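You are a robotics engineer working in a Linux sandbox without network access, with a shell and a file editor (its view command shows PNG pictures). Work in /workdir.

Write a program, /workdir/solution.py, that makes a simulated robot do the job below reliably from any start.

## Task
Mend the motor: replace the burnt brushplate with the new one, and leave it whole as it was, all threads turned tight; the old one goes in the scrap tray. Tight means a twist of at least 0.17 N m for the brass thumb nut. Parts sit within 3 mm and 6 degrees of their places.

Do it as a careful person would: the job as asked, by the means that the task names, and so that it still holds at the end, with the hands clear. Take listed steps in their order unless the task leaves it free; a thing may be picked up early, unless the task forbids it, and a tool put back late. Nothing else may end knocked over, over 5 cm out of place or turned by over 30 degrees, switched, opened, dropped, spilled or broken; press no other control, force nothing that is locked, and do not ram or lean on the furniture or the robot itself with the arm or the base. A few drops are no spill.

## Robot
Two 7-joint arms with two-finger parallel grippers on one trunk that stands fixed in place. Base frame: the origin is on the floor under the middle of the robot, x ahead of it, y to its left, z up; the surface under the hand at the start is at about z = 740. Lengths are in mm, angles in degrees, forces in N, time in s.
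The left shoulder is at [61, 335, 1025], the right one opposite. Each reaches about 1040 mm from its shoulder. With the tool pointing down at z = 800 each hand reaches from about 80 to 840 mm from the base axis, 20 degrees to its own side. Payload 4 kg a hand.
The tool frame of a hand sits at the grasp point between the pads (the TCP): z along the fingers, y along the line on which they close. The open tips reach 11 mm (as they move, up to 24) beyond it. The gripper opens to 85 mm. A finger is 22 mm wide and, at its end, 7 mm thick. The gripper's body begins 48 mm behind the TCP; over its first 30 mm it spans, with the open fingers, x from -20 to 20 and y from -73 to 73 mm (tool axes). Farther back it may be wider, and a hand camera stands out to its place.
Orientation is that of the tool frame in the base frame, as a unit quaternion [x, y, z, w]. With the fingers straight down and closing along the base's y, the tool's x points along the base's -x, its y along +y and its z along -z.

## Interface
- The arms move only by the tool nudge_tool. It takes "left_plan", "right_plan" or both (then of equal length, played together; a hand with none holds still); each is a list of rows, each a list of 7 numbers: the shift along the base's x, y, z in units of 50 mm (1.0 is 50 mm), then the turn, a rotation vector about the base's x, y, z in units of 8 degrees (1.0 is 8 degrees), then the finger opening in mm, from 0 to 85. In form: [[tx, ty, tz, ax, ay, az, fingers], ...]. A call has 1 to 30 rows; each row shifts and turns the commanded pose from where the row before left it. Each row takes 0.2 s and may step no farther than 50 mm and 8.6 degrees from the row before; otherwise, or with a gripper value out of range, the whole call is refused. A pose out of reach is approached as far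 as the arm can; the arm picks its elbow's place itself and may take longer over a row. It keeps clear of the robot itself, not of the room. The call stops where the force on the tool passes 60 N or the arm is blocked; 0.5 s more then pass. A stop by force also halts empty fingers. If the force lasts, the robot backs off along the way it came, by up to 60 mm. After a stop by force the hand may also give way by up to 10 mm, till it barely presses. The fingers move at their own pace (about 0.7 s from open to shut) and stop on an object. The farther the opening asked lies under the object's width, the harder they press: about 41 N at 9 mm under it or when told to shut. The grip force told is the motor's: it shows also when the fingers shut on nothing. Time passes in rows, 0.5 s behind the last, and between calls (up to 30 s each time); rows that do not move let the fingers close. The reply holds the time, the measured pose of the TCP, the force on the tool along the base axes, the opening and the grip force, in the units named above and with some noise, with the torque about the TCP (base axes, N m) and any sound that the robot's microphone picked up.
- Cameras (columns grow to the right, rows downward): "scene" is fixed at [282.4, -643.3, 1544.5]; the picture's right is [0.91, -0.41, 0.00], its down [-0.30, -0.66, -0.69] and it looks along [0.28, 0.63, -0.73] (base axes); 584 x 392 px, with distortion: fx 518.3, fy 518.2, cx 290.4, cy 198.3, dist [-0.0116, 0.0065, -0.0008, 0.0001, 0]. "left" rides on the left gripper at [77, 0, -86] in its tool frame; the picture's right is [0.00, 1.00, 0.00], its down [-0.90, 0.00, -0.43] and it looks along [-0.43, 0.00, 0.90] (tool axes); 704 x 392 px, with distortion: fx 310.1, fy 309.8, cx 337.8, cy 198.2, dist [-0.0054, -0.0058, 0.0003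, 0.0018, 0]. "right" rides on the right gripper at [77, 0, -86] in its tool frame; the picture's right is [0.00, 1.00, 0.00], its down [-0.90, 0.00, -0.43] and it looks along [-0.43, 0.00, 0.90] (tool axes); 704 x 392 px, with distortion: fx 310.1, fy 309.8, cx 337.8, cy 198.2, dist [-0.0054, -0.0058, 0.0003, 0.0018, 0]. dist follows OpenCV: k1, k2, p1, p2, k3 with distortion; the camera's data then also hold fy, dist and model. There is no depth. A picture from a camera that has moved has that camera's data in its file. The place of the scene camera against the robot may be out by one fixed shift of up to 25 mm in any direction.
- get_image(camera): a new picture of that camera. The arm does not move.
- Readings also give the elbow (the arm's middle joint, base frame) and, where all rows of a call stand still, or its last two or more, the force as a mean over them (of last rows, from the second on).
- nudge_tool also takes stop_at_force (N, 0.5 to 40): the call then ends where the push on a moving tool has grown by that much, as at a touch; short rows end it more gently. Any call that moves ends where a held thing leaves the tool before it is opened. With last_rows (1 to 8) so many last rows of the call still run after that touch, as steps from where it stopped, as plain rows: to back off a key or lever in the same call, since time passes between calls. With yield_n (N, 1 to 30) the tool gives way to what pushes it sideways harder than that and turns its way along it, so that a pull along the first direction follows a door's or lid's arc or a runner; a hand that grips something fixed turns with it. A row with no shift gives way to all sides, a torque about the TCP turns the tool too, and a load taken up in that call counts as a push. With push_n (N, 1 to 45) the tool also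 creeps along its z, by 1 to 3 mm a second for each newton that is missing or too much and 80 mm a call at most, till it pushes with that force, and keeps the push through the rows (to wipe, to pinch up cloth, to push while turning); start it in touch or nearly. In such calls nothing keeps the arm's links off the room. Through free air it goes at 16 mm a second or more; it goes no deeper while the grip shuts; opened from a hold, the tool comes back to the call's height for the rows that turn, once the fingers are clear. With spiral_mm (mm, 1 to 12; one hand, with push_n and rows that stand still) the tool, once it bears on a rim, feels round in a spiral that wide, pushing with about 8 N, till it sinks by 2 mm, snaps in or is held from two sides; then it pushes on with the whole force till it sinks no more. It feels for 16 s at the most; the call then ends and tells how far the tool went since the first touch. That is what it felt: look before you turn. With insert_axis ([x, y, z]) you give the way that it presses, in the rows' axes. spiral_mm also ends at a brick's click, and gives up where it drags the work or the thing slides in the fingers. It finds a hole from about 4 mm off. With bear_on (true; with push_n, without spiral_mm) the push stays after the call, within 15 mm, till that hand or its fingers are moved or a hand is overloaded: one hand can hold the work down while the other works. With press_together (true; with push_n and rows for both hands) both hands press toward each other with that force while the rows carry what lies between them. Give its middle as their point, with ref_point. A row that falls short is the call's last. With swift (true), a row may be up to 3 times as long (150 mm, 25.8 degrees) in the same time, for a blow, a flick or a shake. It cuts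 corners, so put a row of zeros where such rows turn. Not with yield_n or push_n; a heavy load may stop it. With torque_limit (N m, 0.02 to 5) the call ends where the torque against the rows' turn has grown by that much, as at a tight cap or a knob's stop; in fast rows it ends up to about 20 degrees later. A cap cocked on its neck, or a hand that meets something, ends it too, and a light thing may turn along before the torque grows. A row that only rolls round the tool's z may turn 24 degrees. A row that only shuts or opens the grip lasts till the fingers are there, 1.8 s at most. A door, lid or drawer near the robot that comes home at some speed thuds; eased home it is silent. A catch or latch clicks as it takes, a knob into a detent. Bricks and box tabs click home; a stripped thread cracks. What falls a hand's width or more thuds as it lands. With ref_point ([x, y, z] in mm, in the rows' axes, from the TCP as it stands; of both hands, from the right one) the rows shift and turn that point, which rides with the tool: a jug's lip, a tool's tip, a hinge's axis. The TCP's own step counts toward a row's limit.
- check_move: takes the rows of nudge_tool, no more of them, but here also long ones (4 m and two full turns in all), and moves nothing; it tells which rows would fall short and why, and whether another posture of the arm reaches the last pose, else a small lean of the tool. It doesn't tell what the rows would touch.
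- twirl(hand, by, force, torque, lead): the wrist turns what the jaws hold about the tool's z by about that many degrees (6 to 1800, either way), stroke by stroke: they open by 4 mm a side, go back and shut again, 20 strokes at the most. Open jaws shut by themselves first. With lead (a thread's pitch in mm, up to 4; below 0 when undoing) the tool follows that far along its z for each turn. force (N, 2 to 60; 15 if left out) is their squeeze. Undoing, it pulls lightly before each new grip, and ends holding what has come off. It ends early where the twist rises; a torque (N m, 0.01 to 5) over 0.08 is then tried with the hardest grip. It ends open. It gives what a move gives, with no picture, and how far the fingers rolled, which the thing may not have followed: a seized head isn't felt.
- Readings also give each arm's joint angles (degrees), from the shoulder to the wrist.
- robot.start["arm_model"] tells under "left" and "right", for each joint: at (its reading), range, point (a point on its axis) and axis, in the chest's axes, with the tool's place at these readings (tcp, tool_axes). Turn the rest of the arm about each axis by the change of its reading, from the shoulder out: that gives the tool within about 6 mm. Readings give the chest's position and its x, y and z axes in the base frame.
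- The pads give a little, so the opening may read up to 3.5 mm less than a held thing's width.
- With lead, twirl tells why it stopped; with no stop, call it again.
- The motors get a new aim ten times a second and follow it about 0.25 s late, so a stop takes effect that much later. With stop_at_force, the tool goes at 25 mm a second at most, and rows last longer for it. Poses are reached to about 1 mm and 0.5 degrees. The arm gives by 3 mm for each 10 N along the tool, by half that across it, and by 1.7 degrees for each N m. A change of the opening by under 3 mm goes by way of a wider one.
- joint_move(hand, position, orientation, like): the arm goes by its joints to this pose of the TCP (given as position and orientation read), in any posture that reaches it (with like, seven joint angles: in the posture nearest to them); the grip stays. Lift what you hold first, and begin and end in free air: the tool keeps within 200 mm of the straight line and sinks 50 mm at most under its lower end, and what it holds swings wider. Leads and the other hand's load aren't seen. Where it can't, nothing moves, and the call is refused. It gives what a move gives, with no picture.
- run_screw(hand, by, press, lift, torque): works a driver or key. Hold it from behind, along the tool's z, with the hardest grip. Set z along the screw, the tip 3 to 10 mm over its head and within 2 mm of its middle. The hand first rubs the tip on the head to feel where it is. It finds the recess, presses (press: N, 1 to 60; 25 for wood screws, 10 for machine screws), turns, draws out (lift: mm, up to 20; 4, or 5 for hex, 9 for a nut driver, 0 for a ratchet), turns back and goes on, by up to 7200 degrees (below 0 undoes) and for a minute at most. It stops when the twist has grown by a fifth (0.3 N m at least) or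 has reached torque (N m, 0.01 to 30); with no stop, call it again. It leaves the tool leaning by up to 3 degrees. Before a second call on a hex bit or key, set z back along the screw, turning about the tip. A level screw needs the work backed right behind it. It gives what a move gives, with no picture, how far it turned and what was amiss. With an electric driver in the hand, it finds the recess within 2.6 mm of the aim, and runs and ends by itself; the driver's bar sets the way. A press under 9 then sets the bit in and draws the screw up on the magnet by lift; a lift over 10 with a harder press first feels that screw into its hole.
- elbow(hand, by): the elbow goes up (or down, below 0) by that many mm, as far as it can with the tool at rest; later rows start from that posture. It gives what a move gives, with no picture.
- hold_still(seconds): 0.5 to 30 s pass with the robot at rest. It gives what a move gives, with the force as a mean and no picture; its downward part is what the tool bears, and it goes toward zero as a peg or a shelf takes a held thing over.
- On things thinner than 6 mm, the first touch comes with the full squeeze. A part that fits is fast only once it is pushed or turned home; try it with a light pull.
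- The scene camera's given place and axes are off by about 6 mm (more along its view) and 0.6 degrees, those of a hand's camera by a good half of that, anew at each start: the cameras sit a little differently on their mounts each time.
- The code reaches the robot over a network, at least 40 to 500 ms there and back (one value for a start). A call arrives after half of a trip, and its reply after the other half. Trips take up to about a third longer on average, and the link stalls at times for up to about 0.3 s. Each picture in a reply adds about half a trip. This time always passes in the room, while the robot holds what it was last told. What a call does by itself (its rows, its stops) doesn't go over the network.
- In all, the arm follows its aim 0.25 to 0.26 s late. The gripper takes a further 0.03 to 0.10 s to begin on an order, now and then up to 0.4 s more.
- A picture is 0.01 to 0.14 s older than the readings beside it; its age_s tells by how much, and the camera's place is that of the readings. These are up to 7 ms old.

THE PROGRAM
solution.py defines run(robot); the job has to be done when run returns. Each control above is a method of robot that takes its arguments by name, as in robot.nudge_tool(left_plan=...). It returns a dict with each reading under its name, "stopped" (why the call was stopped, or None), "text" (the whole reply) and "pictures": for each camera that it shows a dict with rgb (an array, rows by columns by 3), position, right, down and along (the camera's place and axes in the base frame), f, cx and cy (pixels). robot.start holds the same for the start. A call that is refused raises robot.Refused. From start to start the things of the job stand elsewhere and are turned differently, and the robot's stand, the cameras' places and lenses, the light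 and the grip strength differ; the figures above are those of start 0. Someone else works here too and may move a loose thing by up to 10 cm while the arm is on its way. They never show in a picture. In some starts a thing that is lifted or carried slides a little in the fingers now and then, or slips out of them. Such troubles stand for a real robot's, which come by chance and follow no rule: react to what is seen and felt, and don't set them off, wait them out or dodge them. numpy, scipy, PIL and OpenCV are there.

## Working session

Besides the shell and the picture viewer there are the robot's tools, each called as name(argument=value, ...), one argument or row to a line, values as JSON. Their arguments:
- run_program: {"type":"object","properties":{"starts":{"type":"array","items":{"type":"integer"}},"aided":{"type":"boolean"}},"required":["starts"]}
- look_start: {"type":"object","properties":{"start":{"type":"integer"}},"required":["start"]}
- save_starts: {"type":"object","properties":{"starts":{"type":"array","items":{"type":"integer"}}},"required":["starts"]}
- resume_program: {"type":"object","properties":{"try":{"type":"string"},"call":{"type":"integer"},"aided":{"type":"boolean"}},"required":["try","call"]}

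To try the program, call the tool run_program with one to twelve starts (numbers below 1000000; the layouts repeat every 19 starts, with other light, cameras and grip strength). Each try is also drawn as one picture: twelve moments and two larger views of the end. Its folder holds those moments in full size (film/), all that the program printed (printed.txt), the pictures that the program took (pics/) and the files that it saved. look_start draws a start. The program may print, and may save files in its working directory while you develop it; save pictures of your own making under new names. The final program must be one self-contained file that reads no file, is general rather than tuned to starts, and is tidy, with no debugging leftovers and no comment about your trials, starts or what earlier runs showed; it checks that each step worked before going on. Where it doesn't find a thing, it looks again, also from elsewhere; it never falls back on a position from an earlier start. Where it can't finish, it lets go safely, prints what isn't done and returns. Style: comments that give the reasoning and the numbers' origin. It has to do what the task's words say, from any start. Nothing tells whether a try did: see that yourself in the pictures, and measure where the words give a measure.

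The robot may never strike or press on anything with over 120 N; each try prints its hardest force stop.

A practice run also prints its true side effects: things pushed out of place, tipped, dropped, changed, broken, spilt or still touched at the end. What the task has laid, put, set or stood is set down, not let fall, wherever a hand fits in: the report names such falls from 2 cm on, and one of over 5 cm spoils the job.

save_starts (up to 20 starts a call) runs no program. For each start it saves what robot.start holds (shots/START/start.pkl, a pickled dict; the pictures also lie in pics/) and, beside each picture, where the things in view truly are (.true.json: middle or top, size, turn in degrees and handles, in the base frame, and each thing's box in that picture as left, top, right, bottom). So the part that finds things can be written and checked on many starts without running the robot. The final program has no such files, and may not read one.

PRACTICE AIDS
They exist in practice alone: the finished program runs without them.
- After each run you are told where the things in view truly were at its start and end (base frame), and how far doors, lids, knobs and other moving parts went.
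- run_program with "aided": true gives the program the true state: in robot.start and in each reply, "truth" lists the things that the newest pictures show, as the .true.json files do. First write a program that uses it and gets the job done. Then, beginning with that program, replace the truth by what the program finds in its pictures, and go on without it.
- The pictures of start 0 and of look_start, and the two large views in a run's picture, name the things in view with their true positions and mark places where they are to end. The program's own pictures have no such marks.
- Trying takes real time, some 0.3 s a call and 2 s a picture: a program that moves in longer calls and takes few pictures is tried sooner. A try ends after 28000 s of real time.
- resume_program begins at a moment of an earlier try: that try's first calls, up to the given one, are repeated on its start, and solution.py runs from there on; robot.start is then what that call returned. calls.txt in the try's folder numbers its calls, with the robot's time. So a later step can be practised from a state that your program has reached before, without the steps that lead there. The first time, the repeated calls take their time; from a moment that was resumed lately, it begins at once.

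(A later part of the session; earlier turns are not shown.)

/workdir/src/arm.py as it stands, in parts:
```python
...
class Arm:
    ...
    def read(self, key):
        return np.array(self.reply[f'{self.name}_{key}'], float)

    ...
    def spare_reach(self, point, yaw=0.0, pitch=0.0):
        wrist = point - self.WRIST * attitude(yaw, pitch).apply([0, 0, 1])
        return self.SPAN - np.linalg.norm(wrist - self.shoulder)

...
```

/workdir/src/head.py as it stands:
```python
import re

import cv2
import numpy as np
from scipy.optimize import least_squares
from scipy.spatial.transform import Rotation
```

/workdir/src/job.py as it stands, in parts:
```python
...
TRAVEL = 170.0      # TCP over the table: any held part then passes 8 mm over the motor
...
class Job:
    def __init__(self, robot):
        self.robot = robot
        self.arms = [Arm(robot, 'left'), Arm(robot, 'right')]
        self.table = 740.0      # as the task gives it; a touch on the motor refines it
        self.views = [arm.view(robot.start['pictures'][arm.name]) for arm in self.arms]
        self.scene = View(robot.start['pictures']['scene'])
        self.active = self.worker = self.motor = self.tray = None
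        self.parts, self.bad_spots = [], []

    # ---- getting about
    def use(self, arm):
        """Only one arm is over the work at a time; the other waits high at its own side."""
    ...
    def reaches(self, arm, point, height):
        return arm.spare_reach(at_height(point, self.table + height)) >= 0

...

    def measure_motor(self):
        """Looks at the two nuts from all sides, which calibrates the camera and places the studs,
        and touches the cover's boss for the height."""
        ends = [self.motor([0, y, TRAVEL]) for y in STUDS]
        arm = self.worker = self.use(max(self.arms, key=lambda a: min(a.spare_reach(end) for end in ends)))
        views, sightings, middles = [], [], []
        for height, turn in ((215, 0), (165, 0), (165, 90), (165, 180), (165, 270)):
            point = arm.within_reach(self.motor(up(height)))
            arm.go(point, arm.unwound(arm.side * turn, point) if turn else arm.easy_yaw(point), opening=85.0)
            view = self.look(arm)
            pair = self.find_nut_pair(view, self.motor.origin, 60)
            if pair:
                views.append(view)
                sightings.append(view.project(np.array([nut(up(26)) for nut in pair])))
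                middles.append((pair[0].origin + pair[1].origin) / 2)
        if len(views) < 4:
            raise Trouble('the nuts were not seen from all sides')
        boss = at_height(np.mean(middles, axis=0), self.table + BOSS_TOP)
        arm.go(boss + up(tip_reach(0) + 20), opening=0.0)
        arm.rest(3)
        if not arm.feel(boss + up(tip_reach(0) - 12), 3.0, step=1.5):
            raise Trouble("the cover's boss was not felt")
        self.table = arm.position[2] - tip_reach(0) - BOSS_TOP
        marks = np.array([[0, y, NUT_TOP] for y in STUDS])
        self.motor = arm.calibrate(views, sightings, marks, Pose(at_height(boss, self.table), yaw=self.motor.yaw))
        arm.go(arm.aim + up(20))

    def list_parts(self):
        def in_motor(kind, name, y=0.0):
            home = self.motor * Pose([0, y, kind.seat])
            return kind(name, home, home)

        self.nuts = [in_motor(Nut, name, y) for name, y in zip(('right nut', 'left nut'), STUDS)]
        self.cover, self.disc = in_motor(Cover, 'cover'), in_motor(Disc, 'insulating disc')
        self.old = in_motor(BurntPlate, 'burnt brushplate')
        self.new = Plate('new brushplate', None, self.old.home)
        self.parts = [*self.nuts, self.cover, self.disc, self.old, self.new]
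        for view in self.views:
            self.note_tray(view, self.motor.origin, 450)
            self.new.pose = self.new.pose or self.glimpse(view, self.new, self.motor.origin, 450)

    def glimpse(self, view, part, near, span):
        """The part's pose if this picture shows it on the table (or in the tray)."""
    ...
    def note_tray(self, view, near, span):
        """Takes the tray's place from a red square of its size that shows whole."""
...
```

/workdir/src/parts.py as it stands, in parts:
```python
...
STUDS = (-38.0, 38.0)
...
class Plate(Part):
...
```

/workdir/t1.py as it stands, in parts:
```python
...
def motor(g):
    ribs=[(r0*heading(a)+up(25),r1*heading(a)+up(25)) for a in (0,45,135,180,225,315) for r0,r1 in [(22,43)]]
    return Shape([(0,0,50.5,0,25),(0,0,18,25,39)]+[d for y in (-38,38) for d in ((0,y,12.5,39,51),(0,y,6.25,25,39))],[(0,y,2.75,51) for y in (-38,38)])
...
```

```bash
def log(*a): print(f"[{DEV['calls']:3} {DEV['t']:6.1f}]", ' ' * DEV['depth'], *a, file=LOG)
KEY = {'nut': 13, 'cover': 19.5, 'disc': 5, 'new': 7.5, 'burnt': 7.5}
def truth_of(part, pose):
    key = [k for k in KEY if k in part.name][0]
    c = [t for t in DEV['truth'] or [] if key in t['name'] and 'centre' in t]
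    if not c or pose is None: return f'{part.name}: est {None if pose is None else pose.origin} truth {[(t["centre"], t["yaw"], t["tilt"]) for t in c]}'
    mid = pose(up(KEY[key])); t = min(c, key=lambda t: np.linalg.norm(mid - t['centre']))
    return f"{part.name}: err {mid - t['centre']} yaw {0 if key in ('nut',) else wrap(pose.yaw - t['yaw'] - 90):.1f} tilt {pose.tilt:.1f} | true {t['centre']} {t['yaw']} {t['tilt']}"
class Spy:
    def __init__(s, robot): s.r = robot; s.start = robot.start; s.Refused = robot.Refused; s.state = robot.start
    def __getattr__(s, name):
        def call(**k):
            DEV['calls'] += 1
            o = getattr(s.r, name)(**k)
            if name == 'get_image':
                job = DEV['job']; arm = [a for a in job.arms if a.name == k['camera']]
                DEV['truth'] = o.get('truth'); DEV['n'] += 1
                p = dict(o['pictures'][k['camera']]); p['png'] = cv2.imencode('.png', p.pop('rgb'))[1]
                fr = [f.name for f in traceback.extract_stack() if f.name not in ('look', 'call', 'wrapped', '<lambda>')]
                pickle.dump(dict(pictures={k['camera']: p}, truth=o.get('truth'), state={a: b for a, b in arm[0].reply.items() if a not in ('pictures', 'truth', 'arm_model')},
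                                 fix=arm[0].mount_fix, shift=np.mean(arm[0].shifts, 0), table=job.table, motor=job.motor and (job.motor.origin, job.motor.yaw),
                                 parts=[(q.name, q.pose and (q.pose.origin, q.pose.turn.as_quat()), q.held and (q.held.origin, q.held.turn.as_quat())) for q in job.parts]),
                            open(f"p{DEV['calls']:03}_{fr[-1]}.pkl", 'wb'))
                log('picture', fr[-1])
            elif name != 'check_move':
                DEV['t'] = o['time']; h = 'left' if 'left_plan' in k or k.get('hand') == 'left' else 'right'
                e = angles_of(Rotation.from_quat(o[h + '_orientation']))
                extra = [l for l in o['text'].split('\n') if not l.startswith(('left_', 'right_', 'chest', 'time', 'left joints', 'right joints'))]
                log(name[:5], h[0], len(k.get(h + '_plan', [])), {a: b for a, b in k.items() if 'plan' not in a} or '', np.array(o[h + '_position']), e, 'F', o[h + '_wrist_force'], 'T', o[h + '_ft_torque'], 'gap', o[h + '_finger_gap'], o[h + '_grip_force'], 'J7', o[h + '_joint angles'][6], *[x.split('; the comm')[0] for x in extra])
            return o
        return call
def trace(name, after=None):
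    f = getattr(Job, name)
    @functools.wraps(f)
    def wrapped(self, *a, **k):
        part = [x for x in a if isinstance(x, Part)]
        log('>', name, *[x.name for x in part]); DEV['depth'] += 1
        try:
            r = f(self, *a, **k)
        except Trouble as t:
            log('TROUBLE', t); raise
        finally:
            DEV['depth'] -= 1
        if after: log('<', name, after(self, a, part[0] if part else None, r))
        return r
    setattr(Job, name, wrapped)
for n in 'grip lift take set_down thread undo screw_on tighten recover release scrap install calibrate_on'.split(): trace(n)
trace('find_motor', lambda j, a, p, r: (j.motor.origin, j.motor.yaw))
trace('measure_motor', lambda j, a, p, r: (np.round(j.motor.origin, 2).tolist(), round(j.motor.yaw, 2), np.round(j.worker.mount_fix, 2).tolist(), j.worker.name))
trace('list_parts', lambda j, a, p, r: (j.new.pose and j.new.pose.origin, j.tray and j.tray.origin))
for n in ('sight', 'park', 'hunt'): trace(n, lambda j, a, p, r: truth_of(p, p.pose))
trace('measure_hold', lambda j, a, p, r: f"held {p.held.origin} {angles_of(p.held.turn)} " + truth_of(p, Pose(a[0].position, a[0].orientation) * p.held))
trace('in_seat', lambda j, a, p, r: (bool(r), truth_of(p, p.home)))
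trace('free_spot', lambda j, a, p, r: r)
trace('find_tray', lambda j, a, p, r: (j.tray.origin, [t.get('top') for t in DEV['truth'] or [] if 'tray' in t['name']]))
def run(robot):
    job = DEV['job'] = Job(Spy(robot)); job.run()
    print('calls', DEV['calls'], 'pictures', DEV['n'])
E
cat > build.sh <<'E'
#!/bin/bash
cd /workdir
cat src/head.py src/arm.py <(echo; echo) src/vision.py <(echo; echo) src/parts.py <(echo; echo) src/job.py > final.py
if [ "$1" = final ]; then cp final.py solution.py; else cat final.py src/dev.py $1 > solution.py; fi
python3 -m py_compile solution.py && wc -l solution.py
E
chmod +x build.sh; ./build.sh
cat > t9.py <<'E'
exec(open('final.py').read())
import pickle,json,time
np.set_printoptions(suppress=True,precision=0)
class Rb: pass
for s in range(19):
    r=Rb(); r.start=pickle.load(open(f'shots/{s}/start.pkl','rb')); j=Job(r)
    T={t['name']:t for c in ('scene','left','right') for t in json.load(open(f'shots/{s}/pics/000_{c}.true.json'))['things'] if 'centre' in t or 'tray' in t['name']}
    M=np.array(T['motor end cover']['centre']); t0=time.time()
    places=sorted((p.mean(0) for v in j.views+[j.scene] for p in v.patches(np.array([600,0,746]),400,'blue',700)),key=lambda p:p[0])
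    j.motor=Pose(at_height(M,740)); j.list_parts(); t=T['scrap tray']; t=t.get('centre',t.get('top'))
    j.worker=max(j.arms,key=lambda a:min(a.spare_reach(j.motor([0,y,170])) for y in STUDS))
    spots=[]
    for p in j.parts[:4]:
        try: p.pose=Pose(j.free_spot(p,[j.worker])); spots.append((p.pose.origin-M)[:2])
        except Trouble: spots.append(None)
    print(s,j.worker.name[0],[round(a.yaw) for a in j.arms],[(p-M)[:2] for p in places[:2]],'new',j.new.pose and (j.new.pose.origin-T['new brushplate']['centre'])[:2],'tray',j.tray and (j.tray.origin-t)[:2],*spots,j.arm_for(t).name[0],j.arm_for(T['new brushplate']['centre']).name[0],round(time.time()-t0,1))
E
python3 t9.py | sed 's/array//g'
```

```text
1272 solution.py
0 r [0, 0] [([ -4., -30.]), ([ 3., 28.])] new [-7.  1.] tray [-3. -4.] [-110.  -90.] [-140.   30.] [-230.  -50.] [-150. -180.] r r 1.3
1 l [0, 0] [([-33., -46.]), ([ 4., 27.])] new [ 2. -1.] tray [ 3. -4.] [-110.  -90.] [-110.   90.] [-190.    0.] [-180.  160.] r l 0.9
2 l [0, 0] [([-35.,  52.]), ([ 4., 26.])] new [-5. -4.] tray [ 4. -1.] [-110.  -90.] [-110.   90.] [-190.    0.] [-180. -160.] r l 1.3
3 r [0, -360] [([-43., -50.]), ([16., 48.])] new [-7. -0.] tray [-1. -3.] [-110.  -90.] [-140.   20.] [-60. 240.] [-210.  -50.] r r 0.9
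4 l [0, 0] [([-11., -34.]), ([ 6., 30.])] new [-4.  0.] tray [ 3. -4.] [-110.  -90.] [-140.   30.] [-180.  140.] [-200.  -50.] r l 1.1
5 r [0, 0] [([ -3., -22.]), ([ 4., 26.])] new [-4. -5.] tray [-3.  0.] [-110.  -90.] [-110.   90.] [-190.    0.] [-150. -180.] r r 1.0
6 l [0, 0] [([-2., 63.]), ([ -1., -44.])] new [1. 3.] tray [2. 5.] [-110.  -90.] [-140.   30.] [-220.  -60.] [-190.  120.] r l 1.1
7 r [0, 0] [([12., 33.]), ([ 14., -50.])] new [0. 0.] tray [-2.  0.] [-110.  -90.] [-110.   90.] [-190.    0.] [-60. 180.] r l 1.1
8 r [0, 0] [([  3., -31.]), ([10., 35.])] new [-2. -0.] tray [-2. -4.] [-110.  -90.] [-140.  -10.] [-230.  -90.] [-160.  240.] r r 1.0
9 l [0, 0] [([  4., -29.]), ([ 7., 28.])] new [ 0. -1.] tray [-1.  0.] [-110.   90.] [-140.  -30.] [-80. 210.] [-200.   50.] r l 1.0
10 l [360, 0] [([-25.,  42.]), ([-13., -47.])] new [-2.  0.] tray [3. 3.] [-110.  -90.] [-110.   90.] [-190.    0.] [-60. 180.] l l 1.4
11 l [0, 0] [([-40., -47.]), ([ 10., -51.])] new [-1.  2.] tray [-4. -1.] [-110.  -90.] [-110.   90.] [-180.    0.] [-110. -190.] r l 1.2
12 r [0, 0] [([  5., -57.]), ([ 8., 36.])] new [0. 2.] tray [ 0. -3.] [-110.   90.] [-140.  -10.] [-190.  180.] [-230.   30.] r r 1.3
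13 l [0, 0] [([-40.,  57.]), ([ 2., -9.])] new [-3. -2.] tray [-3.  3.] [-110.  -90.] [-60. 130.] [-230.  -90.] [-150.  180.] r l 1.0
14 r [0, 0] [([-17.,  41.]), ([ 16., -50.])] new [-2. -2.] tray [-1. -2.] [-110.  -90.] [-140.   30.] [-120. -210.] [-200.  -50.] r r 1.2
15 l [0, 0] [([-44., -55.]), ([14., 44.])] new [-8. -6.] tray [ 2. -3.] [-110.  -90.] [-140.   30.] [ -60. -200.] [-200.  -50.] r l 1.0
16 r [0, 0] [([  2., -32.]), ([11., 27.])] new [-3. -3.] tray [ 1. -3.] [-110.  -90.] [-110.   90.] [-190.    0.] [-180. -160.] r r 1.1
17 l [0, 0] [([-36.,  55.]), ([ 7., 27.])] new [-5. -4.] tray [2. 3.] [-110.  -90.] [-110.   90.] [-190.    0.] [-60. 180.] r l 1.0
18 r [0, 0] [([-42., -46.]), ([-36.,  49.])] new [-4.  1.] tray [-2. -3.] [-110.  -90.] [-140.   30.] [-180.  140.] [-200.  -50.] r r 1.3
```

```bash
cd /workdir && python3 - <<'E'
s=open('src/job.py').read()
s=s.replace('''        self.parts, self.bad_spots = [], []
''','''        self.new = Plate('new brushplate', None)
        self.parts, self.bad_spots = [], []
''')
s=s.replace('''    def measure_motor(self):
        """Looks at the two nuts from all sides, which calibrates the camera and places the studs,
        and touches the cover's boss for the height."""
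        ends = [self.motor([0, y, TRAVEL]) for y in STUDS]
        arm = self.worker = self.use(max(self.arms, key=lambda a: min(a.spare_reach(end) for end in ends)))
''','''    def choose_worker(self):
        """One arm does all the work on the motor. It has to reach both studs, and is best the one
        that also reaches the tray and the new plate, so that these need no handing over."""
        for view in self.views:
            self.note_tray(view, self.motor.origin, 450)
            self.new.pose = self.new.pose or self.glimpse(view, self.new, self.motor.origin, 450)

        def merit(arm):
            spare = min(arm.spare_reach(self.motor([0, y, TRAVEL])) for y in STUDS)
            things = sum(self.reaches(arm, pose.origin, 100) for pose in (self.tray, self.new.pose) if pose)
            return min(spare, 10), things, spare

        return max(self.arms, key=merit)

    def measure_motor(self):
        """Looks at the two nuts from all sides, which calibrates the camera and places the studs,
        and touches the cover's boss for the height."""
        arm = self.worker = self.use(self.choose_worker())
''')
s=s.replace('''        self.new = Plate('new brushplate', None, self.old.home)
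        self.parts = [*self.nuts, self.cover, self.disc, self.old, self.new]
        for view in self.views:
            self.note_tray(view, self.motor.origin, 450)
            self.new.pose = self.new.pose or self.glimpse(view, self.new, self.motor.origin, 450)
''','''        self.new.home = self.old.home
        self.parts = [*self.nuts, self.cover, self.disc, self.old, self.new]
''')
open('src/job.py','w').write(s)
E
./build.sh
```

```text
1283 solution.py
```

run_program(
  starts=[0,2,8],
  aided=true,
)

```text
start 0: the program ran to its end; ended at 942 s after 430 calls; force stops 0; side effects: none; picture: runs/014_start0/film.png
truly, at the start (base frame, mm): new brushplate middle [519.0, 130.0, 747.0], turned -38.0 degrees; motor end cover middle [635.0, -50.0, 831.0], turned -90.0 degrees; brass thumb nut middle [635.0, -12.0, 850.0], turned -90.0 degrees; brass thumb nut middle [635.0, -88.0, 850.0], turned -90.0 degrees; scrap tray top [656.0, -320.0, 744.0], turned -116.0 degrees
truly, at the end (base frame, mm): new brushplate middle [636.0, -51.0, 822.0], turned -90.0 degrees; motor end cover middle [636.0, -50.0, 831.0], turned -90.0 degrees; brass thumb nut middle [635.0, -12.0, 850.0], turned -90.0 degrees; brass thumb nut middle [635.0, -88.0, 850.0], turned -85.0 degrees; burnt brushplate middle [657.0, -321.0, 751.0], turned -60.0 degrees; scrap tray top [656.0, -320.0, 744.0], turned -116.0 degrees; white loom lead middle [624.0, -526.0, 744.0]; scrap tray middle [656.0, -320.0, 752.0], turned -116.0 degrees; red loom lead middle [670.0, -561.0, 744.0]
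put the burnt brushplate in the scrap tray: the burnt brushplate found no footing at the height of the table
fit the cover: right arm: stopped in row 3 (right hand): the held thing left the tool; the commanded pose is now the measured one
calls 430 pictures 40

start 2: the program ran to its end; ended at 923 s after 423 calls; force stops 0; side effects: none; picture: runs/014_start2/film.png
truly, at the start (base frame, mm): new brushplate middle [591.0, 251.0, 747.0], turned 69.0 degrees; motor end cover middle [635.0, 50.0, 831.0], turned -90.0 degrees; brass thumb nut middle [635.0, 88.0, 850.0], turned -90.0 degrees; brass thumb nut middle [635.0, 12.0, 850.0], turned -90.0 degrees; scrap tray top [624.0, -188.0, 744.0], turned -89.0 degrees; scrap tray middle [624.0, -188.0, 752.0], turned -89.0 degrees; white loom lead middle [623.0, -426.0, 744.0]; white loom plug middle [769.0, -360.0, 748.0], turned -90.0 degrees
truly, at the end (base frame, mm): motor end cover middle [634.0, 50.0, 831.0], turned -89.0 degrees; brass thumb nut middle [635.0, 88.0, 850.0], turned -91.0 degrees; brass thumb nut middle [635.0, 12.0, 850.0], turned -104.0 degrees; burnt brushplate middle [625.0, -188.0, 751.0], turned -138.0 degrees; scrap tray top [624.0, -188.0, 744.0], turned -89.0 degrees; white loom lead middle [623.0, -426.0, 744.0]; red loom lead middle [670.0, -462.0, 744.0]; blue loom lead middle [664.0, -504.0, 744.0]; scrap tray middle [624.0, -188.0, 752.0], turned -89.0 degrees
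calls 423 pictures 41

start 8: the program ran to its end; ended at 737 s after 326 calls; force stops 0; side effects: none; picture: runs/014_start8/film.png
truly, at the start (base frame, mm): new brushplate middle [537.0, 55.0, 747.0], turned 58.0 degrees; motor end cover middle [685.0, -50.0, 831.0], turned -90.0 degrees; brass thumb nut middle [685.0, -12.0, 850.0], turned -90.0 degrees; brass thumb nut middle [685.0, -88.0, 850.0], turned -90.0 degrees; scrap tray top [664.0, -315.0, 744.0], turned -106.0 degrees; scrap tray middle [664.0, -315.0, 752.0], turned -106.0 degrees
truly, at the end (base frame, mm): new brushplate middle [685.0, -50.0, 822.0], turned -90.0 degrees; motor end cover middle [686.0, -50.0, 831.0], turned -90.0 degrees; brass thumb nut middle [685.0, -12.0, 850.0], turned -92.0 degrees; brass thumb nut middle [685.0, -88.0, 850.0], turned -93.0 degrees; burnt brushplate middle [666.0, -317.0, 751.0], turned -60.0 degrees; scrap tray top [664.0, -315.0, 744.0], turned -106.0 degrees; scrap tray middle [664.0, -315.0, 752.0], turned -106.0 degrees; white loom lead middle [674.0, -526.0, 744.0]
calls 326 pictures 33
```

```bash
cd /workdir && ls && ls runs/014_start0 && wc -l src/*.py && cat src/head.py src/arm.py
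```

```text
__pycache__
body.py
build.sh
final.py
fixes.pkl
lib0.py
mont.py
ortho0.py
pics
runs
shots
solution.py
src
start0
t1.py
t2.py
t3.py
t4.py
t5.py
t6.py
t7.py
t8.py
t9.py
v
vlib.py
calls.txt
film
film.png
log.txt
p007_find_motor.pkl
p010_measure_motor.pkl
p013_measure_motor.pkl
p016_measure_motor.pkl
p020_measure_motor.pkl
p023_measure_motor.pkl
p060_measure_hold.pkl
p069_park.pkl
p106_measure_hold.pkl
p114_park.pkl
p119_sight.pkl
p129_measure_hold.pkl
p137_park.pkl
p142_sight.pkl
p153_measure_hold.pkl
p162_park.pkl
p166_sight.pkl
p176_find_tray.pkl
p180_measure_hold.pkl
p189_measure_hold.pkl
p200_park.pkl
p207_sight.pkl
p218_find_tray.pkl
p223_measure_hold.pkl
p235_scrap.pkl
p240_sight.pkl
p251_measure_hold.pkl
p259_install.pkl
p267_sight.pkl
p278_measure_hold.pkl
p287_install.pkl
p293_sight.pkl
p308_sight.pkl
p319_measure_hold.pkl
p329_install.pkl
p334_sight.pkl
p345_measure_hold.pkl
p350_measure_hold.pkl
p389_sight.pkl
p399_measure_hold.pkl
pics
printed.txt
solution.py
  213 src/arm.py
   30 src/collect.py
   65 src/dev.py
    8 src/head.py
  645 src/job.py
  104 src/parts.py
  242 src/vision.py
 1307 total
import re

import cv2
import numpy as np
from scipy.optimize import least_squares
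from scipy.spatial.transform import Rotation


# --------------------------------------------------------------------------- arms

class Trouble(Exception):
    """A step did not work; the message says what was seen or felt."""


def wrap(angle, period=360.0):
    return (angle + period / 2) % period - period / 2


def heading(degrees):
    return np.array([np.cos(np.radians(degrees)), np.sin(np.radians(degrees)), 0.0])


def bearing(vector):
    return np.degrees(np.arctan2(vector[1], vector[0]))


def up(mm):
    return np.array([0.0, 0.0, mm])


def at_height(point, z):
    return np.array([point[0], point[1], z], float)


def flat_distance(a, b):
    return float(np.hypot(a[0] - b[0], a[1] - b[1]))


FINGERS_DOWN = Rotation.from_quat([0, 1, 0, 0])


def attitude(yaw, pitch=0.0, roll=0.0):
    """Tool orientation. At yaw 0 the camera is on the robot's side of the hand;
    a positive pitch leans the fingertips away from the camera."""
    return Rotation.from_euler('ZYX', [yaw, -pitch, roll], degrees=True) * FINGERS_DOWN


def angles_of(orientation):
    return (orientation * FINGERS_DOWN.inv()).as_euler('ZYX', degrees=True) * [1, -1, 1]


def tip_reach(opening):
    """How far the fingertips stand out beyond the TCP (felt on a flat surface)."""
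    return float(np.interp(opening, [12, 25, 31, 50, 68, 85], [24.3, 23.8, 23.1, 20.9, 16.7, 10.6]))


class Arm:
    """One arm, steered by absolute poses. Rows count from the commanded pose and the
    measured one wobbles round that by half a millimetre, so the commanded pose is
    tracked here and only drawn slowly towards the readings."""

    WRIST = 309.5       # wrist centre behind the TCP (arm model)
    SPAN = 728.0        # shoulder to wrist centre: 735 at full stretch, less a margin

    def __init__(self, robot, name):
        self.robot, self.name = robot, name
        self.side = 1 if name == 'left' else -1
        self.shoulder = np.array([60.0, 335.0 * self.side, 1025.0])
        self.reply = robot.start
        self.opening = 85.0
        self.aim, self.moves = self.position, 0
        self.angles = angles_of(self.orientation)
        # The yaw is counted on through whole turns, as the last joint is.
        wound = bearing(self.aim - self.shoulder) + self.side * (180 - self.read('joint angles')[6])
        self.angles[0] = wound + wrap(self.angles[0] - wound)
        self.shifts, self.mount_fix, self.calibrated = [], np.zeros(6), False
        self.load = None        # the part between the fingers

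    def read(self, key):
        return np.array(self.reply[f'{self.name}_{key}'], float)

    @property
    def position(self):
        return self.read('position')

    @property
    def orientation(self):
        return Rotation.from_quat(self.read('orientation'))

    @property
    def gap(self):
        return float(self.read('finger_gap'))

    @property
    def yaw(self):
        return self.angles[0]

    def spare_reach(self, point, yaw=0.0, pitch=0.0):
        wrist = point - self.WRIST * attitude(yaw, pitch).apply([0, 0, 1])
        return self.SPAN - np.linalg.norm(wrist - self.shoulder)

    def within_reach(self, point):
        """The point, drawn in towards the shoulder as far as an upright hand needs it."""
        rise = point[2] + self.WRIST - self.shoulder[2]
        most = np.sqrt(self.SPAN ** 2 - rise ** 2)
        out = np.array(point, float) - at_height(self.shoulder, point[2])
        return point - out * max(0.0, 1 - most / np.linalg.norm(out))

    def yaw_range(self, point):
        """Yaws that keep the last joint inside its +-175 degrees. It reads about 170 when the
        hand's yaw equals the arm's bearing, and the elbow gives way near either end."""
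        ends = bearing(point - self.shoulder) + self.side * np.array([6.0, 328.0])
        return ends.min(), ends.max()

    def unwound(self, yaw, point):
        """The same heading as a yaw inside the wrist's range, or None."""
        low, high = self.yaw_range(point)
        yaw = low + (yaw - low) % 360
        return yaw if yaw <= high else None

    def easy_yaw(self, point):
        """The yaw nearest to 'camera towards the robot' that the wrist allows."""
        return float(np.clip(0.0, *self.yaw_range(point)))

    def adopt_reading(self):
        turn = angles_of(self.orientation) - self.angles
        self.aim, self.angles = self.position, self.angles + wrap(turn)

    def play(self, poses, **options):
        """Goes through (position, angles, opening) poses, one a row. Returns why it stopped."""
        for first in range(0, len(poses), 30):
            batch = poses[first:first + 30]
            path = [(self.aim, self.angles, self.opening)] + batch
            rows = []
            for (p0, a0, _), (p1, a1, opening) in zip(path, batch):
                turn = (attitude(*a1) * attitude(*a0).inv()).as_rotvec(degrees=True)
                rows.append([float(x) for x in (*np.round((p1 - p0) / 50, 9), *np.round(turn / 8, 9), opening)])
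            self.reply = self.robot.nudge_tool(**{self.name + '_plan': rows}, **options)
            stopped = self.reply['stopped']
            row = re.search(r'row (\d+)', stopped or '')
            last = min(int(row.group(1)), len(batch)) if row else len(batch)
            self.aim, self.angles, self.opening = path[last]
            if not stopped:
                continue
            step = self.aim - path[last - 1][0]
            if "row's line" in stopped and step.any():
                self.aim = self.aim + step * ((self.position - self.aim) @ step) / (step @ step)
            else:
                self.adopt_reading()
            return stopped
        return None

    def line(self, to=None, yaw=None, pitch=0.0, roll=0.0, opening=None, step=45.0):
        """Rows of a straight move; without a yaw the orientation stays."""
        to = self.aim if to is None else np.array(to, float)
        angles = self.angles if yaw is None else np.array([yaw, pitch, roll], float)
        count = int(np.ceil(max(1.0, np.linalg.norm(to - self.aim) / step,
                                np.abs(angles - self.angles).sum() / 8.4)))
        return [(self.aim + (to - self.aim) * k, self.angles + (angles - self.angles) * k,
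                 self.opening if opening is None else opening) for k in np.arange(1, count + 1) / count]

    def go(self, to=None, yaw=None, pitch=0.0, roll=0.0, opening=None, step=45.0):
        """A move through free air, checked against the readings."""
        poses = self.line(to, yaw, pitch, roll, opening, step)
        goal, angles, opening = poses[-1]
        for _ in range(3):
            stopped = self.play(poses)
            if stopped:
                raise Trouble(f'{self.name} arm: {stopped}')
            miss = self.position - goal
            if np.linalg.norm(miss) > 1.5:
                self.rest(2)
                miss = self.position - goal
            if np.linalg.norm(miss) < 2.5 and np.abs(wrap(angles_of(self.orientation) - angles)).max() < 2:
                self.moves += 1
                self.aim = self.aim + miss * max(0.1, 1 / (self.moves + 1))
                return
            self.adopt_reading()
            poses = self.line(goal, *angles, opening, step)
        raise Trouble(f'{self.name} arm does not reach {np.round(goal)}')

    def rest(self, rows=2, opening=None):
        """Stands still; the reply's force is then a mean."""
        self.play([(self.aim, self.angles, self.opening if opening is None else opening)] * rows)

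    def feel(self, to, force, step=2.0):
        """A slow straight move that ends at a touch. Tells whether there was one."""
        stopped = self.play(self.line(to, step=step), stop_at_force=force)
        if stopped and 'force' not in stopped:
            raise Trouble(f'{self.name} arm: {stopped}')
        return bool(stopped)

    def view(self, picture):
        """A picture of this hand's camera, in the frame of the arm's readings. The camera's
        given place differs from these by a fixed shift, which each picture measures anew."""
        self.shifts.append(self.position - tool_by_camera(picture).origin)
        return View(picture, self.gap, np.mean(self.shifts, axis=0), self.mount_fix)

    def look(self):
        return self.view(self.robot.get_image(camera=self.name)['pictures'][self.name])

    def calibrate(self, views, sightings, marks, pose):
        """Fits the camera's mount to the pixels at which the same marks (of a level part at a
        known height) were seen with the hand at several yaws. Returns the part's pose."""
        shift = np.mean(self.shifts, axis=0)
        views = [View(view.source, None, shift) for view in views]
        # The mount is good to about 3 mm and 0.4 degrees, a mark to about 0.2 pixels.
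        prior = 0.2 / np.array([3, 3, 4, 0.4, 0.4, 0.4])

        def misfit(x):
            place = pose.nudged([x[6], x[7], 0, 0, 0, x[8]])
            for view in views:
                view.correct(x[:6])
            gaps = [view.project(place(marks)) - pixels for view, pixels in zip(views, sightings)]
            return np.concatenate([x[:6] * prior, np.ravel(gaps)])

        best = least_squares(misfit, least_squares(misfit, np.zeros(9)).x, loss='soft_l1', f_scale=0.5)
        if np.percentile(np.abs(best.fun[6:]), 80) > 1.0:
            raise Trouble(f'the pictures of the {self.name} camera disagree')
        self.mount_fix, self.calibrated = best.x[:6], True
        return pose.nudged([best.x[6], best.x[7], 0, 0, 0, best.x[8]])
```

```bash
cd /workdir && cat src/vision.py
```

```text
# ------------------------------------------------------------------------- vision

class Pose:
    """A frame: a part's has its origin in the middle of its underside."""

    def __init__(self, origin, turn=None, yaw=0.0):
        self.origin = np.array(origin, float)
        self.turn = Rotation.from_euler('z', yaw, degrees=True) if turn is None else turn

    def __call__(self, points):
        return self.turn.apply(points) + self.origin

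    def __mul__(self, other):
        return Pose(self(other.origin), self.turn * other.turn)

    def inverse(self):
        return Pose(-self.turn.inv().apply(self.origin), self.turn.inv())

    def nudged(self, step):
        """Shifted (mm) and turned about its origin (degrees), along the base's axes."""
        return Pose(self.origin + step[:3], Rotation.from_rotvec(step[3:], degrees=True) * self.turn)

    @property
    def axis(self):
        return self.turn.apply([0, 0, 1])

    @property
    def tilt(self):
        return float(np.degrees(np.arccos(np.clip(self.axis[2], -1, 1))))

    @property
    def yaw(self):
        return float(bearing(self.turn.apply([1, 0, 0])))


class Shape:
    """A part as the edges that it shows: upright cylinders (x, y, radius, bottom, top),
    which also hide what is behind them, holes (x, y, radius, z) and straight lines."""

    def __init__(self, drums, holes=(), lines=()):
        self.drums, self.holes, self.lines = list(drums), list(holes), list(lines)
        self.radius = max(np.hypot(x, y) + r for x, y, r, _, _ in self.drums)
        self.height = max(drum[4] for drum in self.drums)

    def edges(self, eye):
        """Points and directions of the edges that an eye (in the part's frame) can see."""
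        points, directions = [], []
        circles = self.holes + [(x, y, r, z) for x, y, r, *ends in self.drums for z in ends]
        for x, y, r, z in circles:
            a = np.linspace(0, 2 * np.pi, int(20 + 1.6 * r), endpoint=False)
            points.append(np.column_stack([x + r * np.cos(a), y + r * np.sin(a), z + 0 * a]))
            directions.append(np.column_stack([-np.sin(a), np.cos(a), 0 * a]))
        lines = list(self.lines)
        for x, y, r, bottom, top in self.drums:
            aside = np.degrees(np.arccos(min(1.0, r / flat_distance(eye, (x, y)))))
            for sign in (-1, 1):
                limb = r * heading(bearing(eye - [x, y, 0]) + sign * aside) + [x, y, 0]
                lines.append((limb + up(bottom), limb + up(top)))
        for a, b in np.array(lines, float):
            count = int(np.linalg.norm(b - a) / 2.5)
            points.append(a + np.outer((np.arange(count) + 0.5) / max(count, 1), b - a))
            directions.append(np.tile((b - a) / np.linalg.norm(b - a), (count, 1)))
        points, directions = np.vstack(points), np.vstack(directions)
        seen = ~self.hides(points, eye)
        return points[seen], directions[seen]

    def hides(self, points, eye, margin=-0.3):
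        """Which points have one of the cylinders between them and the eye."""
        hidden = np.zeros(len(points), bool)
        ray = eye - points
        rise = np.where(np.abs(ray[:, 2]) < 1e-6, 1e-6, ray[:, 2])
        for x, y, r, bottom, top in self.drums:
            ends = np.sort([(z - points[:, 2]) / rise for z in (bottom - margin, top + margin)], axis=0)
            first, last = np.clip(ends, 0, 1)
            out = points[:, :2] - [x, y]
            nearest = np.clip(-(out * ray[:, :2]).sum(1) / (ray[:, :2] ** 2).sum(1), first, last)
            hidden |= (last > first) & (np.hypot(*(out + nearest[:, None] * ray[:, :2]).T) < r + margin)
        return hidden


def sample(image, pixels):
    pixels = pixels.astype(np.float32)
    return cv2.remap(image, pixels[..., 0], pixels[..., 1], cv2.INTER_LINEAR)


def camera_axes(picture):
    return np.array([picture[key] for key in ('right', 'down', 'along')], float)


def tool_by_camera(picture):
    """The tool frame that a hand camera's given place implies (mount data from the manual)."""
    axes = np.array([[0, -0.903, -0.43], [1, 0, 0], [0, -0.43, 0.903]]) @ camera_axes(picture)
    return Pose(picture['position'] - np.array([77, 0, -86]) @ axes, Rotation.from_matrix(axes.T))


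class View:
    """A picture with its camera. For a hand camera, `gap` is the finger opening, `shift` takes
    the given place into the frame of the arm's readings, and `fix` corrects the mount: place
    (mm) and axes (degrees), along the camera's own axes."""

    def __init__(self, picture, gap=None, shift=np.zeros(3), fix=np.zeros(6)):
        self.source, self.picture = picture, dict(picture, position=picture['position'] + shift)
        self.given = camera_axes(picture)
        self.correct(fix)
        rgb = np.asarray(picture['rgb'], np.float32)
        # The grey table fills most of the upper half: it gives the white balance.
        upper = rgb[:len(rgb) * 3 // 5].reshape(-1, 3)
        upper = upper[upper.sum(1) >= np.percentile(upper.sum(1), 40)]
        self.colour = cv2.GaussianBlur(rgb / np.median(upper, axis=0), (0, 0), 0.7)
        self.slopes = [cv2.Sobel(self.colour, cv2.CV_32F, dx, 1 - dx, scale=1 / 8) for dx in (1, 0)]
        self.usable = np.zeros(rgb.shape[:2], np.uint8)
        self.usable[3:-3, 3:-3] = 1
        if gap is not None:
            self.blank_fingers(gap)

    def correct(self, fix):
        self.eye = self.picture['position'] + fix[:3] @ self.given
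        self.axes = Rotation.from_rotvec(fix[3:], degrees=True).as_matrix() @ self.given

    def project(self, points):
        p = self.picture
        q = (points - self.eye) @ self.axes.T
        depth = np.maximum(q[..., 2], 1.0)
        x, y = np.clip(q[..., 0] / depth, -2, 2), np.clip(q[..., 1] / depth, -2, 2)
        k1, k2, p1, p2, k3 = p.get('dist', np.zeros(5))
        r2 = x * x + y * y
        radial = 1 + r2 * (k1 + r2 * (k2 + r2 * k3))
        u = x * radial + 2 * p1 * x * y + p2 * (r2 + 2 * x * x)
        v = y * radial + 2 * p2 * x * y + p1 * (r2 + 2 * y * y)
        return np.stack([p['f'] * u + p['cx'], p.get('fy', p['f']) * v + p['cy']], axis=-1)

    def blank_fingers(self, gap):
        """Each finger is a pad (22 mm wide, 7 thick) on a linkage that widens upwards."""
        self.tool = tool_by_camera(self.picture)
        tip, inner = tip_reach(gap), gap / 2
        pad = [(x, y, z) for x in (-11.5, 11.5) for y, z in
               ((inner, tip), (inner + 8, tip), (inner, tip - 60), (inner + 16, tip - 20), (inner + 16, tip - 60))]
        link = [(x, y, z) for x in (-16, 16) for y, z in
                ((inner + 3, tip - 38), (inner + 27, tip - 40), (inner + 3, -60), (70, -48), (70, -70))]
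        for side in (-1, 1):
            for corners in (pad, link):
                pixels = self.project(self.tool(np.array(corners) * [1, side, 1]))
                hull = cv2.convexHull(np.round(pixels).astype(np.int32))
                cv2.fillConvexPoly(self.usable, hull, 0)
                cv2.polylines(self.usable, [hull], True, 0, 5)

    def shows(self, pixels):
        return sample(self.usable, pixels) > 0

    def outline(self, shape, pose, others=()):
        """A shape's visible edge points: in its own frame, as pixels, and their normals."""
        points, directions = shape.edges(pose.inverse()(self.eye))
        pixels = self.project(pose(points))
        along = self.project(pose(points + 0.1 * directions)) - pixels
        normals = along[:, ::-1] * [1, -1] / np.maximum(np.hypot(*along.T), 1e-9)[:, None]
        seen = self.shows(pixels[None])[0]
        for other, place in others:
            back = place.inverse()
            seen &= ~other.hides(back(pose(points)), back(self.eye), margin=1.0)
        return points[seen], pixels[seen], normals[seen]

    def colours(self, points):
        """Colours at the points that the picture shows."""
        pixels = self.project(np.reshape(points, (1, -1, 3)))
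        return sample(self.colour, pixels)[self.shows(pixels)]

    def plan(self, centre, span, cell=1.0):
        """A square of the level plane through `centre`: its points, their colours, and which show."""
        steps = np.arange(-span, span + cell / 2, cell)
        points = np.stack([*np.meshgrid(steps, steps, indexing='ij'), np.zeros((len(steps),) * 2)], -1) + centre
        pixels = self.project(points)
        return points, sample(self.colour, pixels), self.shows(pixels)

    def snap(self, pixels, normals, reach):
        """For each point the offset along its normal to the best edge, and its weight."""
        offsets = np.arange(-reach - 1, reach + 1.01, 0.5)
        sx, sy = (sample(slope, pixels[:, None] + offsets[:, None] * normals[:, None]) for slope in self.slopes)
        across = ((sx * normals[:, :1, None] + sy * normals[:, 1:, None]) ** 2).mean(-1)
        square = (across / ((sx * sx + sy * sy).mean(-1) + 1e-12))[:, 1:-1]    # 1 where the edge runs as expected
        before, here, after = np.sqrt([across[:, :-2], across[:, 1:-1], across[:, 2:]])
        merit = np.sqrt(here) * square * ((here >= before) & (here > after)) * np.exp(-(offsets[1:-1] / reach) ** 2)
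        best = np.arange(len(pixels)), merit.argmax(1)
        bend = np.minimum(before[best] - 2 * here[best] + after[best], -1e-9)
        offset = offsets[1:-1][best[1]] + np.clip(0.25 * (before[best] - after[best]) / bend, -0.5, 0.5)
        clear = np.clip((here[best] - FAINT) / (CLEAR - FAINT), 0, 1)
        return offset, (merit[best] > 0) * clear * np.clip((square[best] - 0.6) / 0.3, 0, 1)

    def fit(self, shape, pose, slack, others=(), reaches=(5, 3, 2, 2)):
        """Moves a pose till the shape's edges lie on the picture's. `slack` tells how far it is
        likely to be off: x, y, z in mm, then the turns about them in degrees. Returns the pose
        and the share of edge points that were found within a pixel."""
        slack, step = np.array(slack, float), np.zeros(6)
        for reach in (*reaches, 0):
            now = pose.nudged(step * slack)
            points, pixels, normals = self.outline(shape, now, others)
            if len(points) < 25:
                return now, 0.0
            offset, weight = self.snap(pixels, normals, reach or 2)
            if not reach:
                return now, float(np.mean(np.sqrt(weight) * (np.abs(offset) < 1.0)))
            # Points far from their edge may have caught another one, so they count less.
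            weight = np.sqrt(weight / (1 + (offset / (0.3 * reach)) ** 2))
            moved = [self.project(pose.nudged((step + 0.01 * k) * slack)(points)) - pixels for k in np.eye(6)]
            slopes = (np.array(moved) * normals).sum(-1).T * weight[:, None] / 0.01
            step = step + np.linalg.solve(slopes.T @ slopes + np.eye(6), slopes.T @ (offset * weight) - step)

    def circles(self, centre, span, radius, count=6):
        """Places near `centre` where a level circle of this radius shows best."""
        points, colour, shown = self.plan(centre, span + radius + 3)
        colour = cv2.GaussianBlur(colour, (0, 0), 0.8)
        gx, gy = np.gradient(colour, axis=(0, 1))
        xx, yy, xy = (gx * gx).mean(-1), (gy * gy).mean(-1), (gx * gy).mean(-1)
        scale = cv2.erode(shown.astype(np.uint8), np.ones((5, 5))) / (xx + yy + (2 * FAINT) ** 2)
        x, y = np.mgrid[(slice(-int(radius) - 3, int(radius) + 4),) * 2]
        ring, twice = np.exp(-(np.hypot(x, y) - radius) ** 2 / 1.5), 2 * np.arctan2(y, x)
        score = (cv2.filter2D(((xx - yy) * scale).astype(np.float32), -1, ring * np.cos(twice))
                 + cv2.filter2D((2 * xy * scale).astype(np.float32), -1, ring * np.sin(twice))) / ring.sum()
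        peaks = ((score == cv2.dilate(score, np.ones((7, 7)))) & (score > 0.15)
                 & (np.linalg.norm(points - centre, axis=-1) <= span))
        return points[peaks][np.argsort(-score[peaks])[:count]]

    def patches(self, centre, span, tint, least, cell=2.0):
        """Points of each patch of a colour, of at least that many square mm, on a level plane."""
        points, colour, shown = self.plan(centre, span, cell)
        mask = cv2.morphologyEx((has_tint(colour, tint) & shown).astype(np.uint8), cv2.MORPH_CLOSE, np.ones((3, 3)))
        count, labels, stats, _ = cv2.connectedComponentsWithStats(mask)
        return [points[labels == k] for k in range(1, count) if stats[k, cv2.CC_STAT_AREA] * cell ** 2 >= least]


FAINT, CLEAR = 0.006, 0.035     # colour slopes (table greys a pixel) of its mottling and of a clear edge

# Ranges of red/green, blue/green and brightness, the table being (1, 1, 1).
TINTS = {'red': ((2.1, 99), (0.55, 1.6), (0.15, 9)), 'orange': ((1.42, 2.1), (0, 0.82), (0.2, 9)),
         'brass': ((1.02, 1.47), (0, 0.66), (0.12, 9)), 'blue': ((0, 0.82), (1.14, 9), (0.12, 9)),
         'cream': ((0.95, 1.15), (0.78, 1.02), (0.95, 9)), 'grey': ((0.85, 1.15), (0.86, 1.22), (0.4, 9)),
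         'black': ((0.7, 1.5), (0.6, 1.4), (0, 0.48)), 'glare': ((0.8, 1.3), (0, 1.2), (1.15, 9))}


def has_tint(colour, tint):
    green = np.maximum(colour[..., 1], 1e-3)
    measures = colour[..., 0] / green, colour[..., 2] / green, colour.mean(-1)
    return np.all([(low <= m) & (m <= high) for m, (low, high) in zip(measures, TINTS[tint])], axis=0)
```

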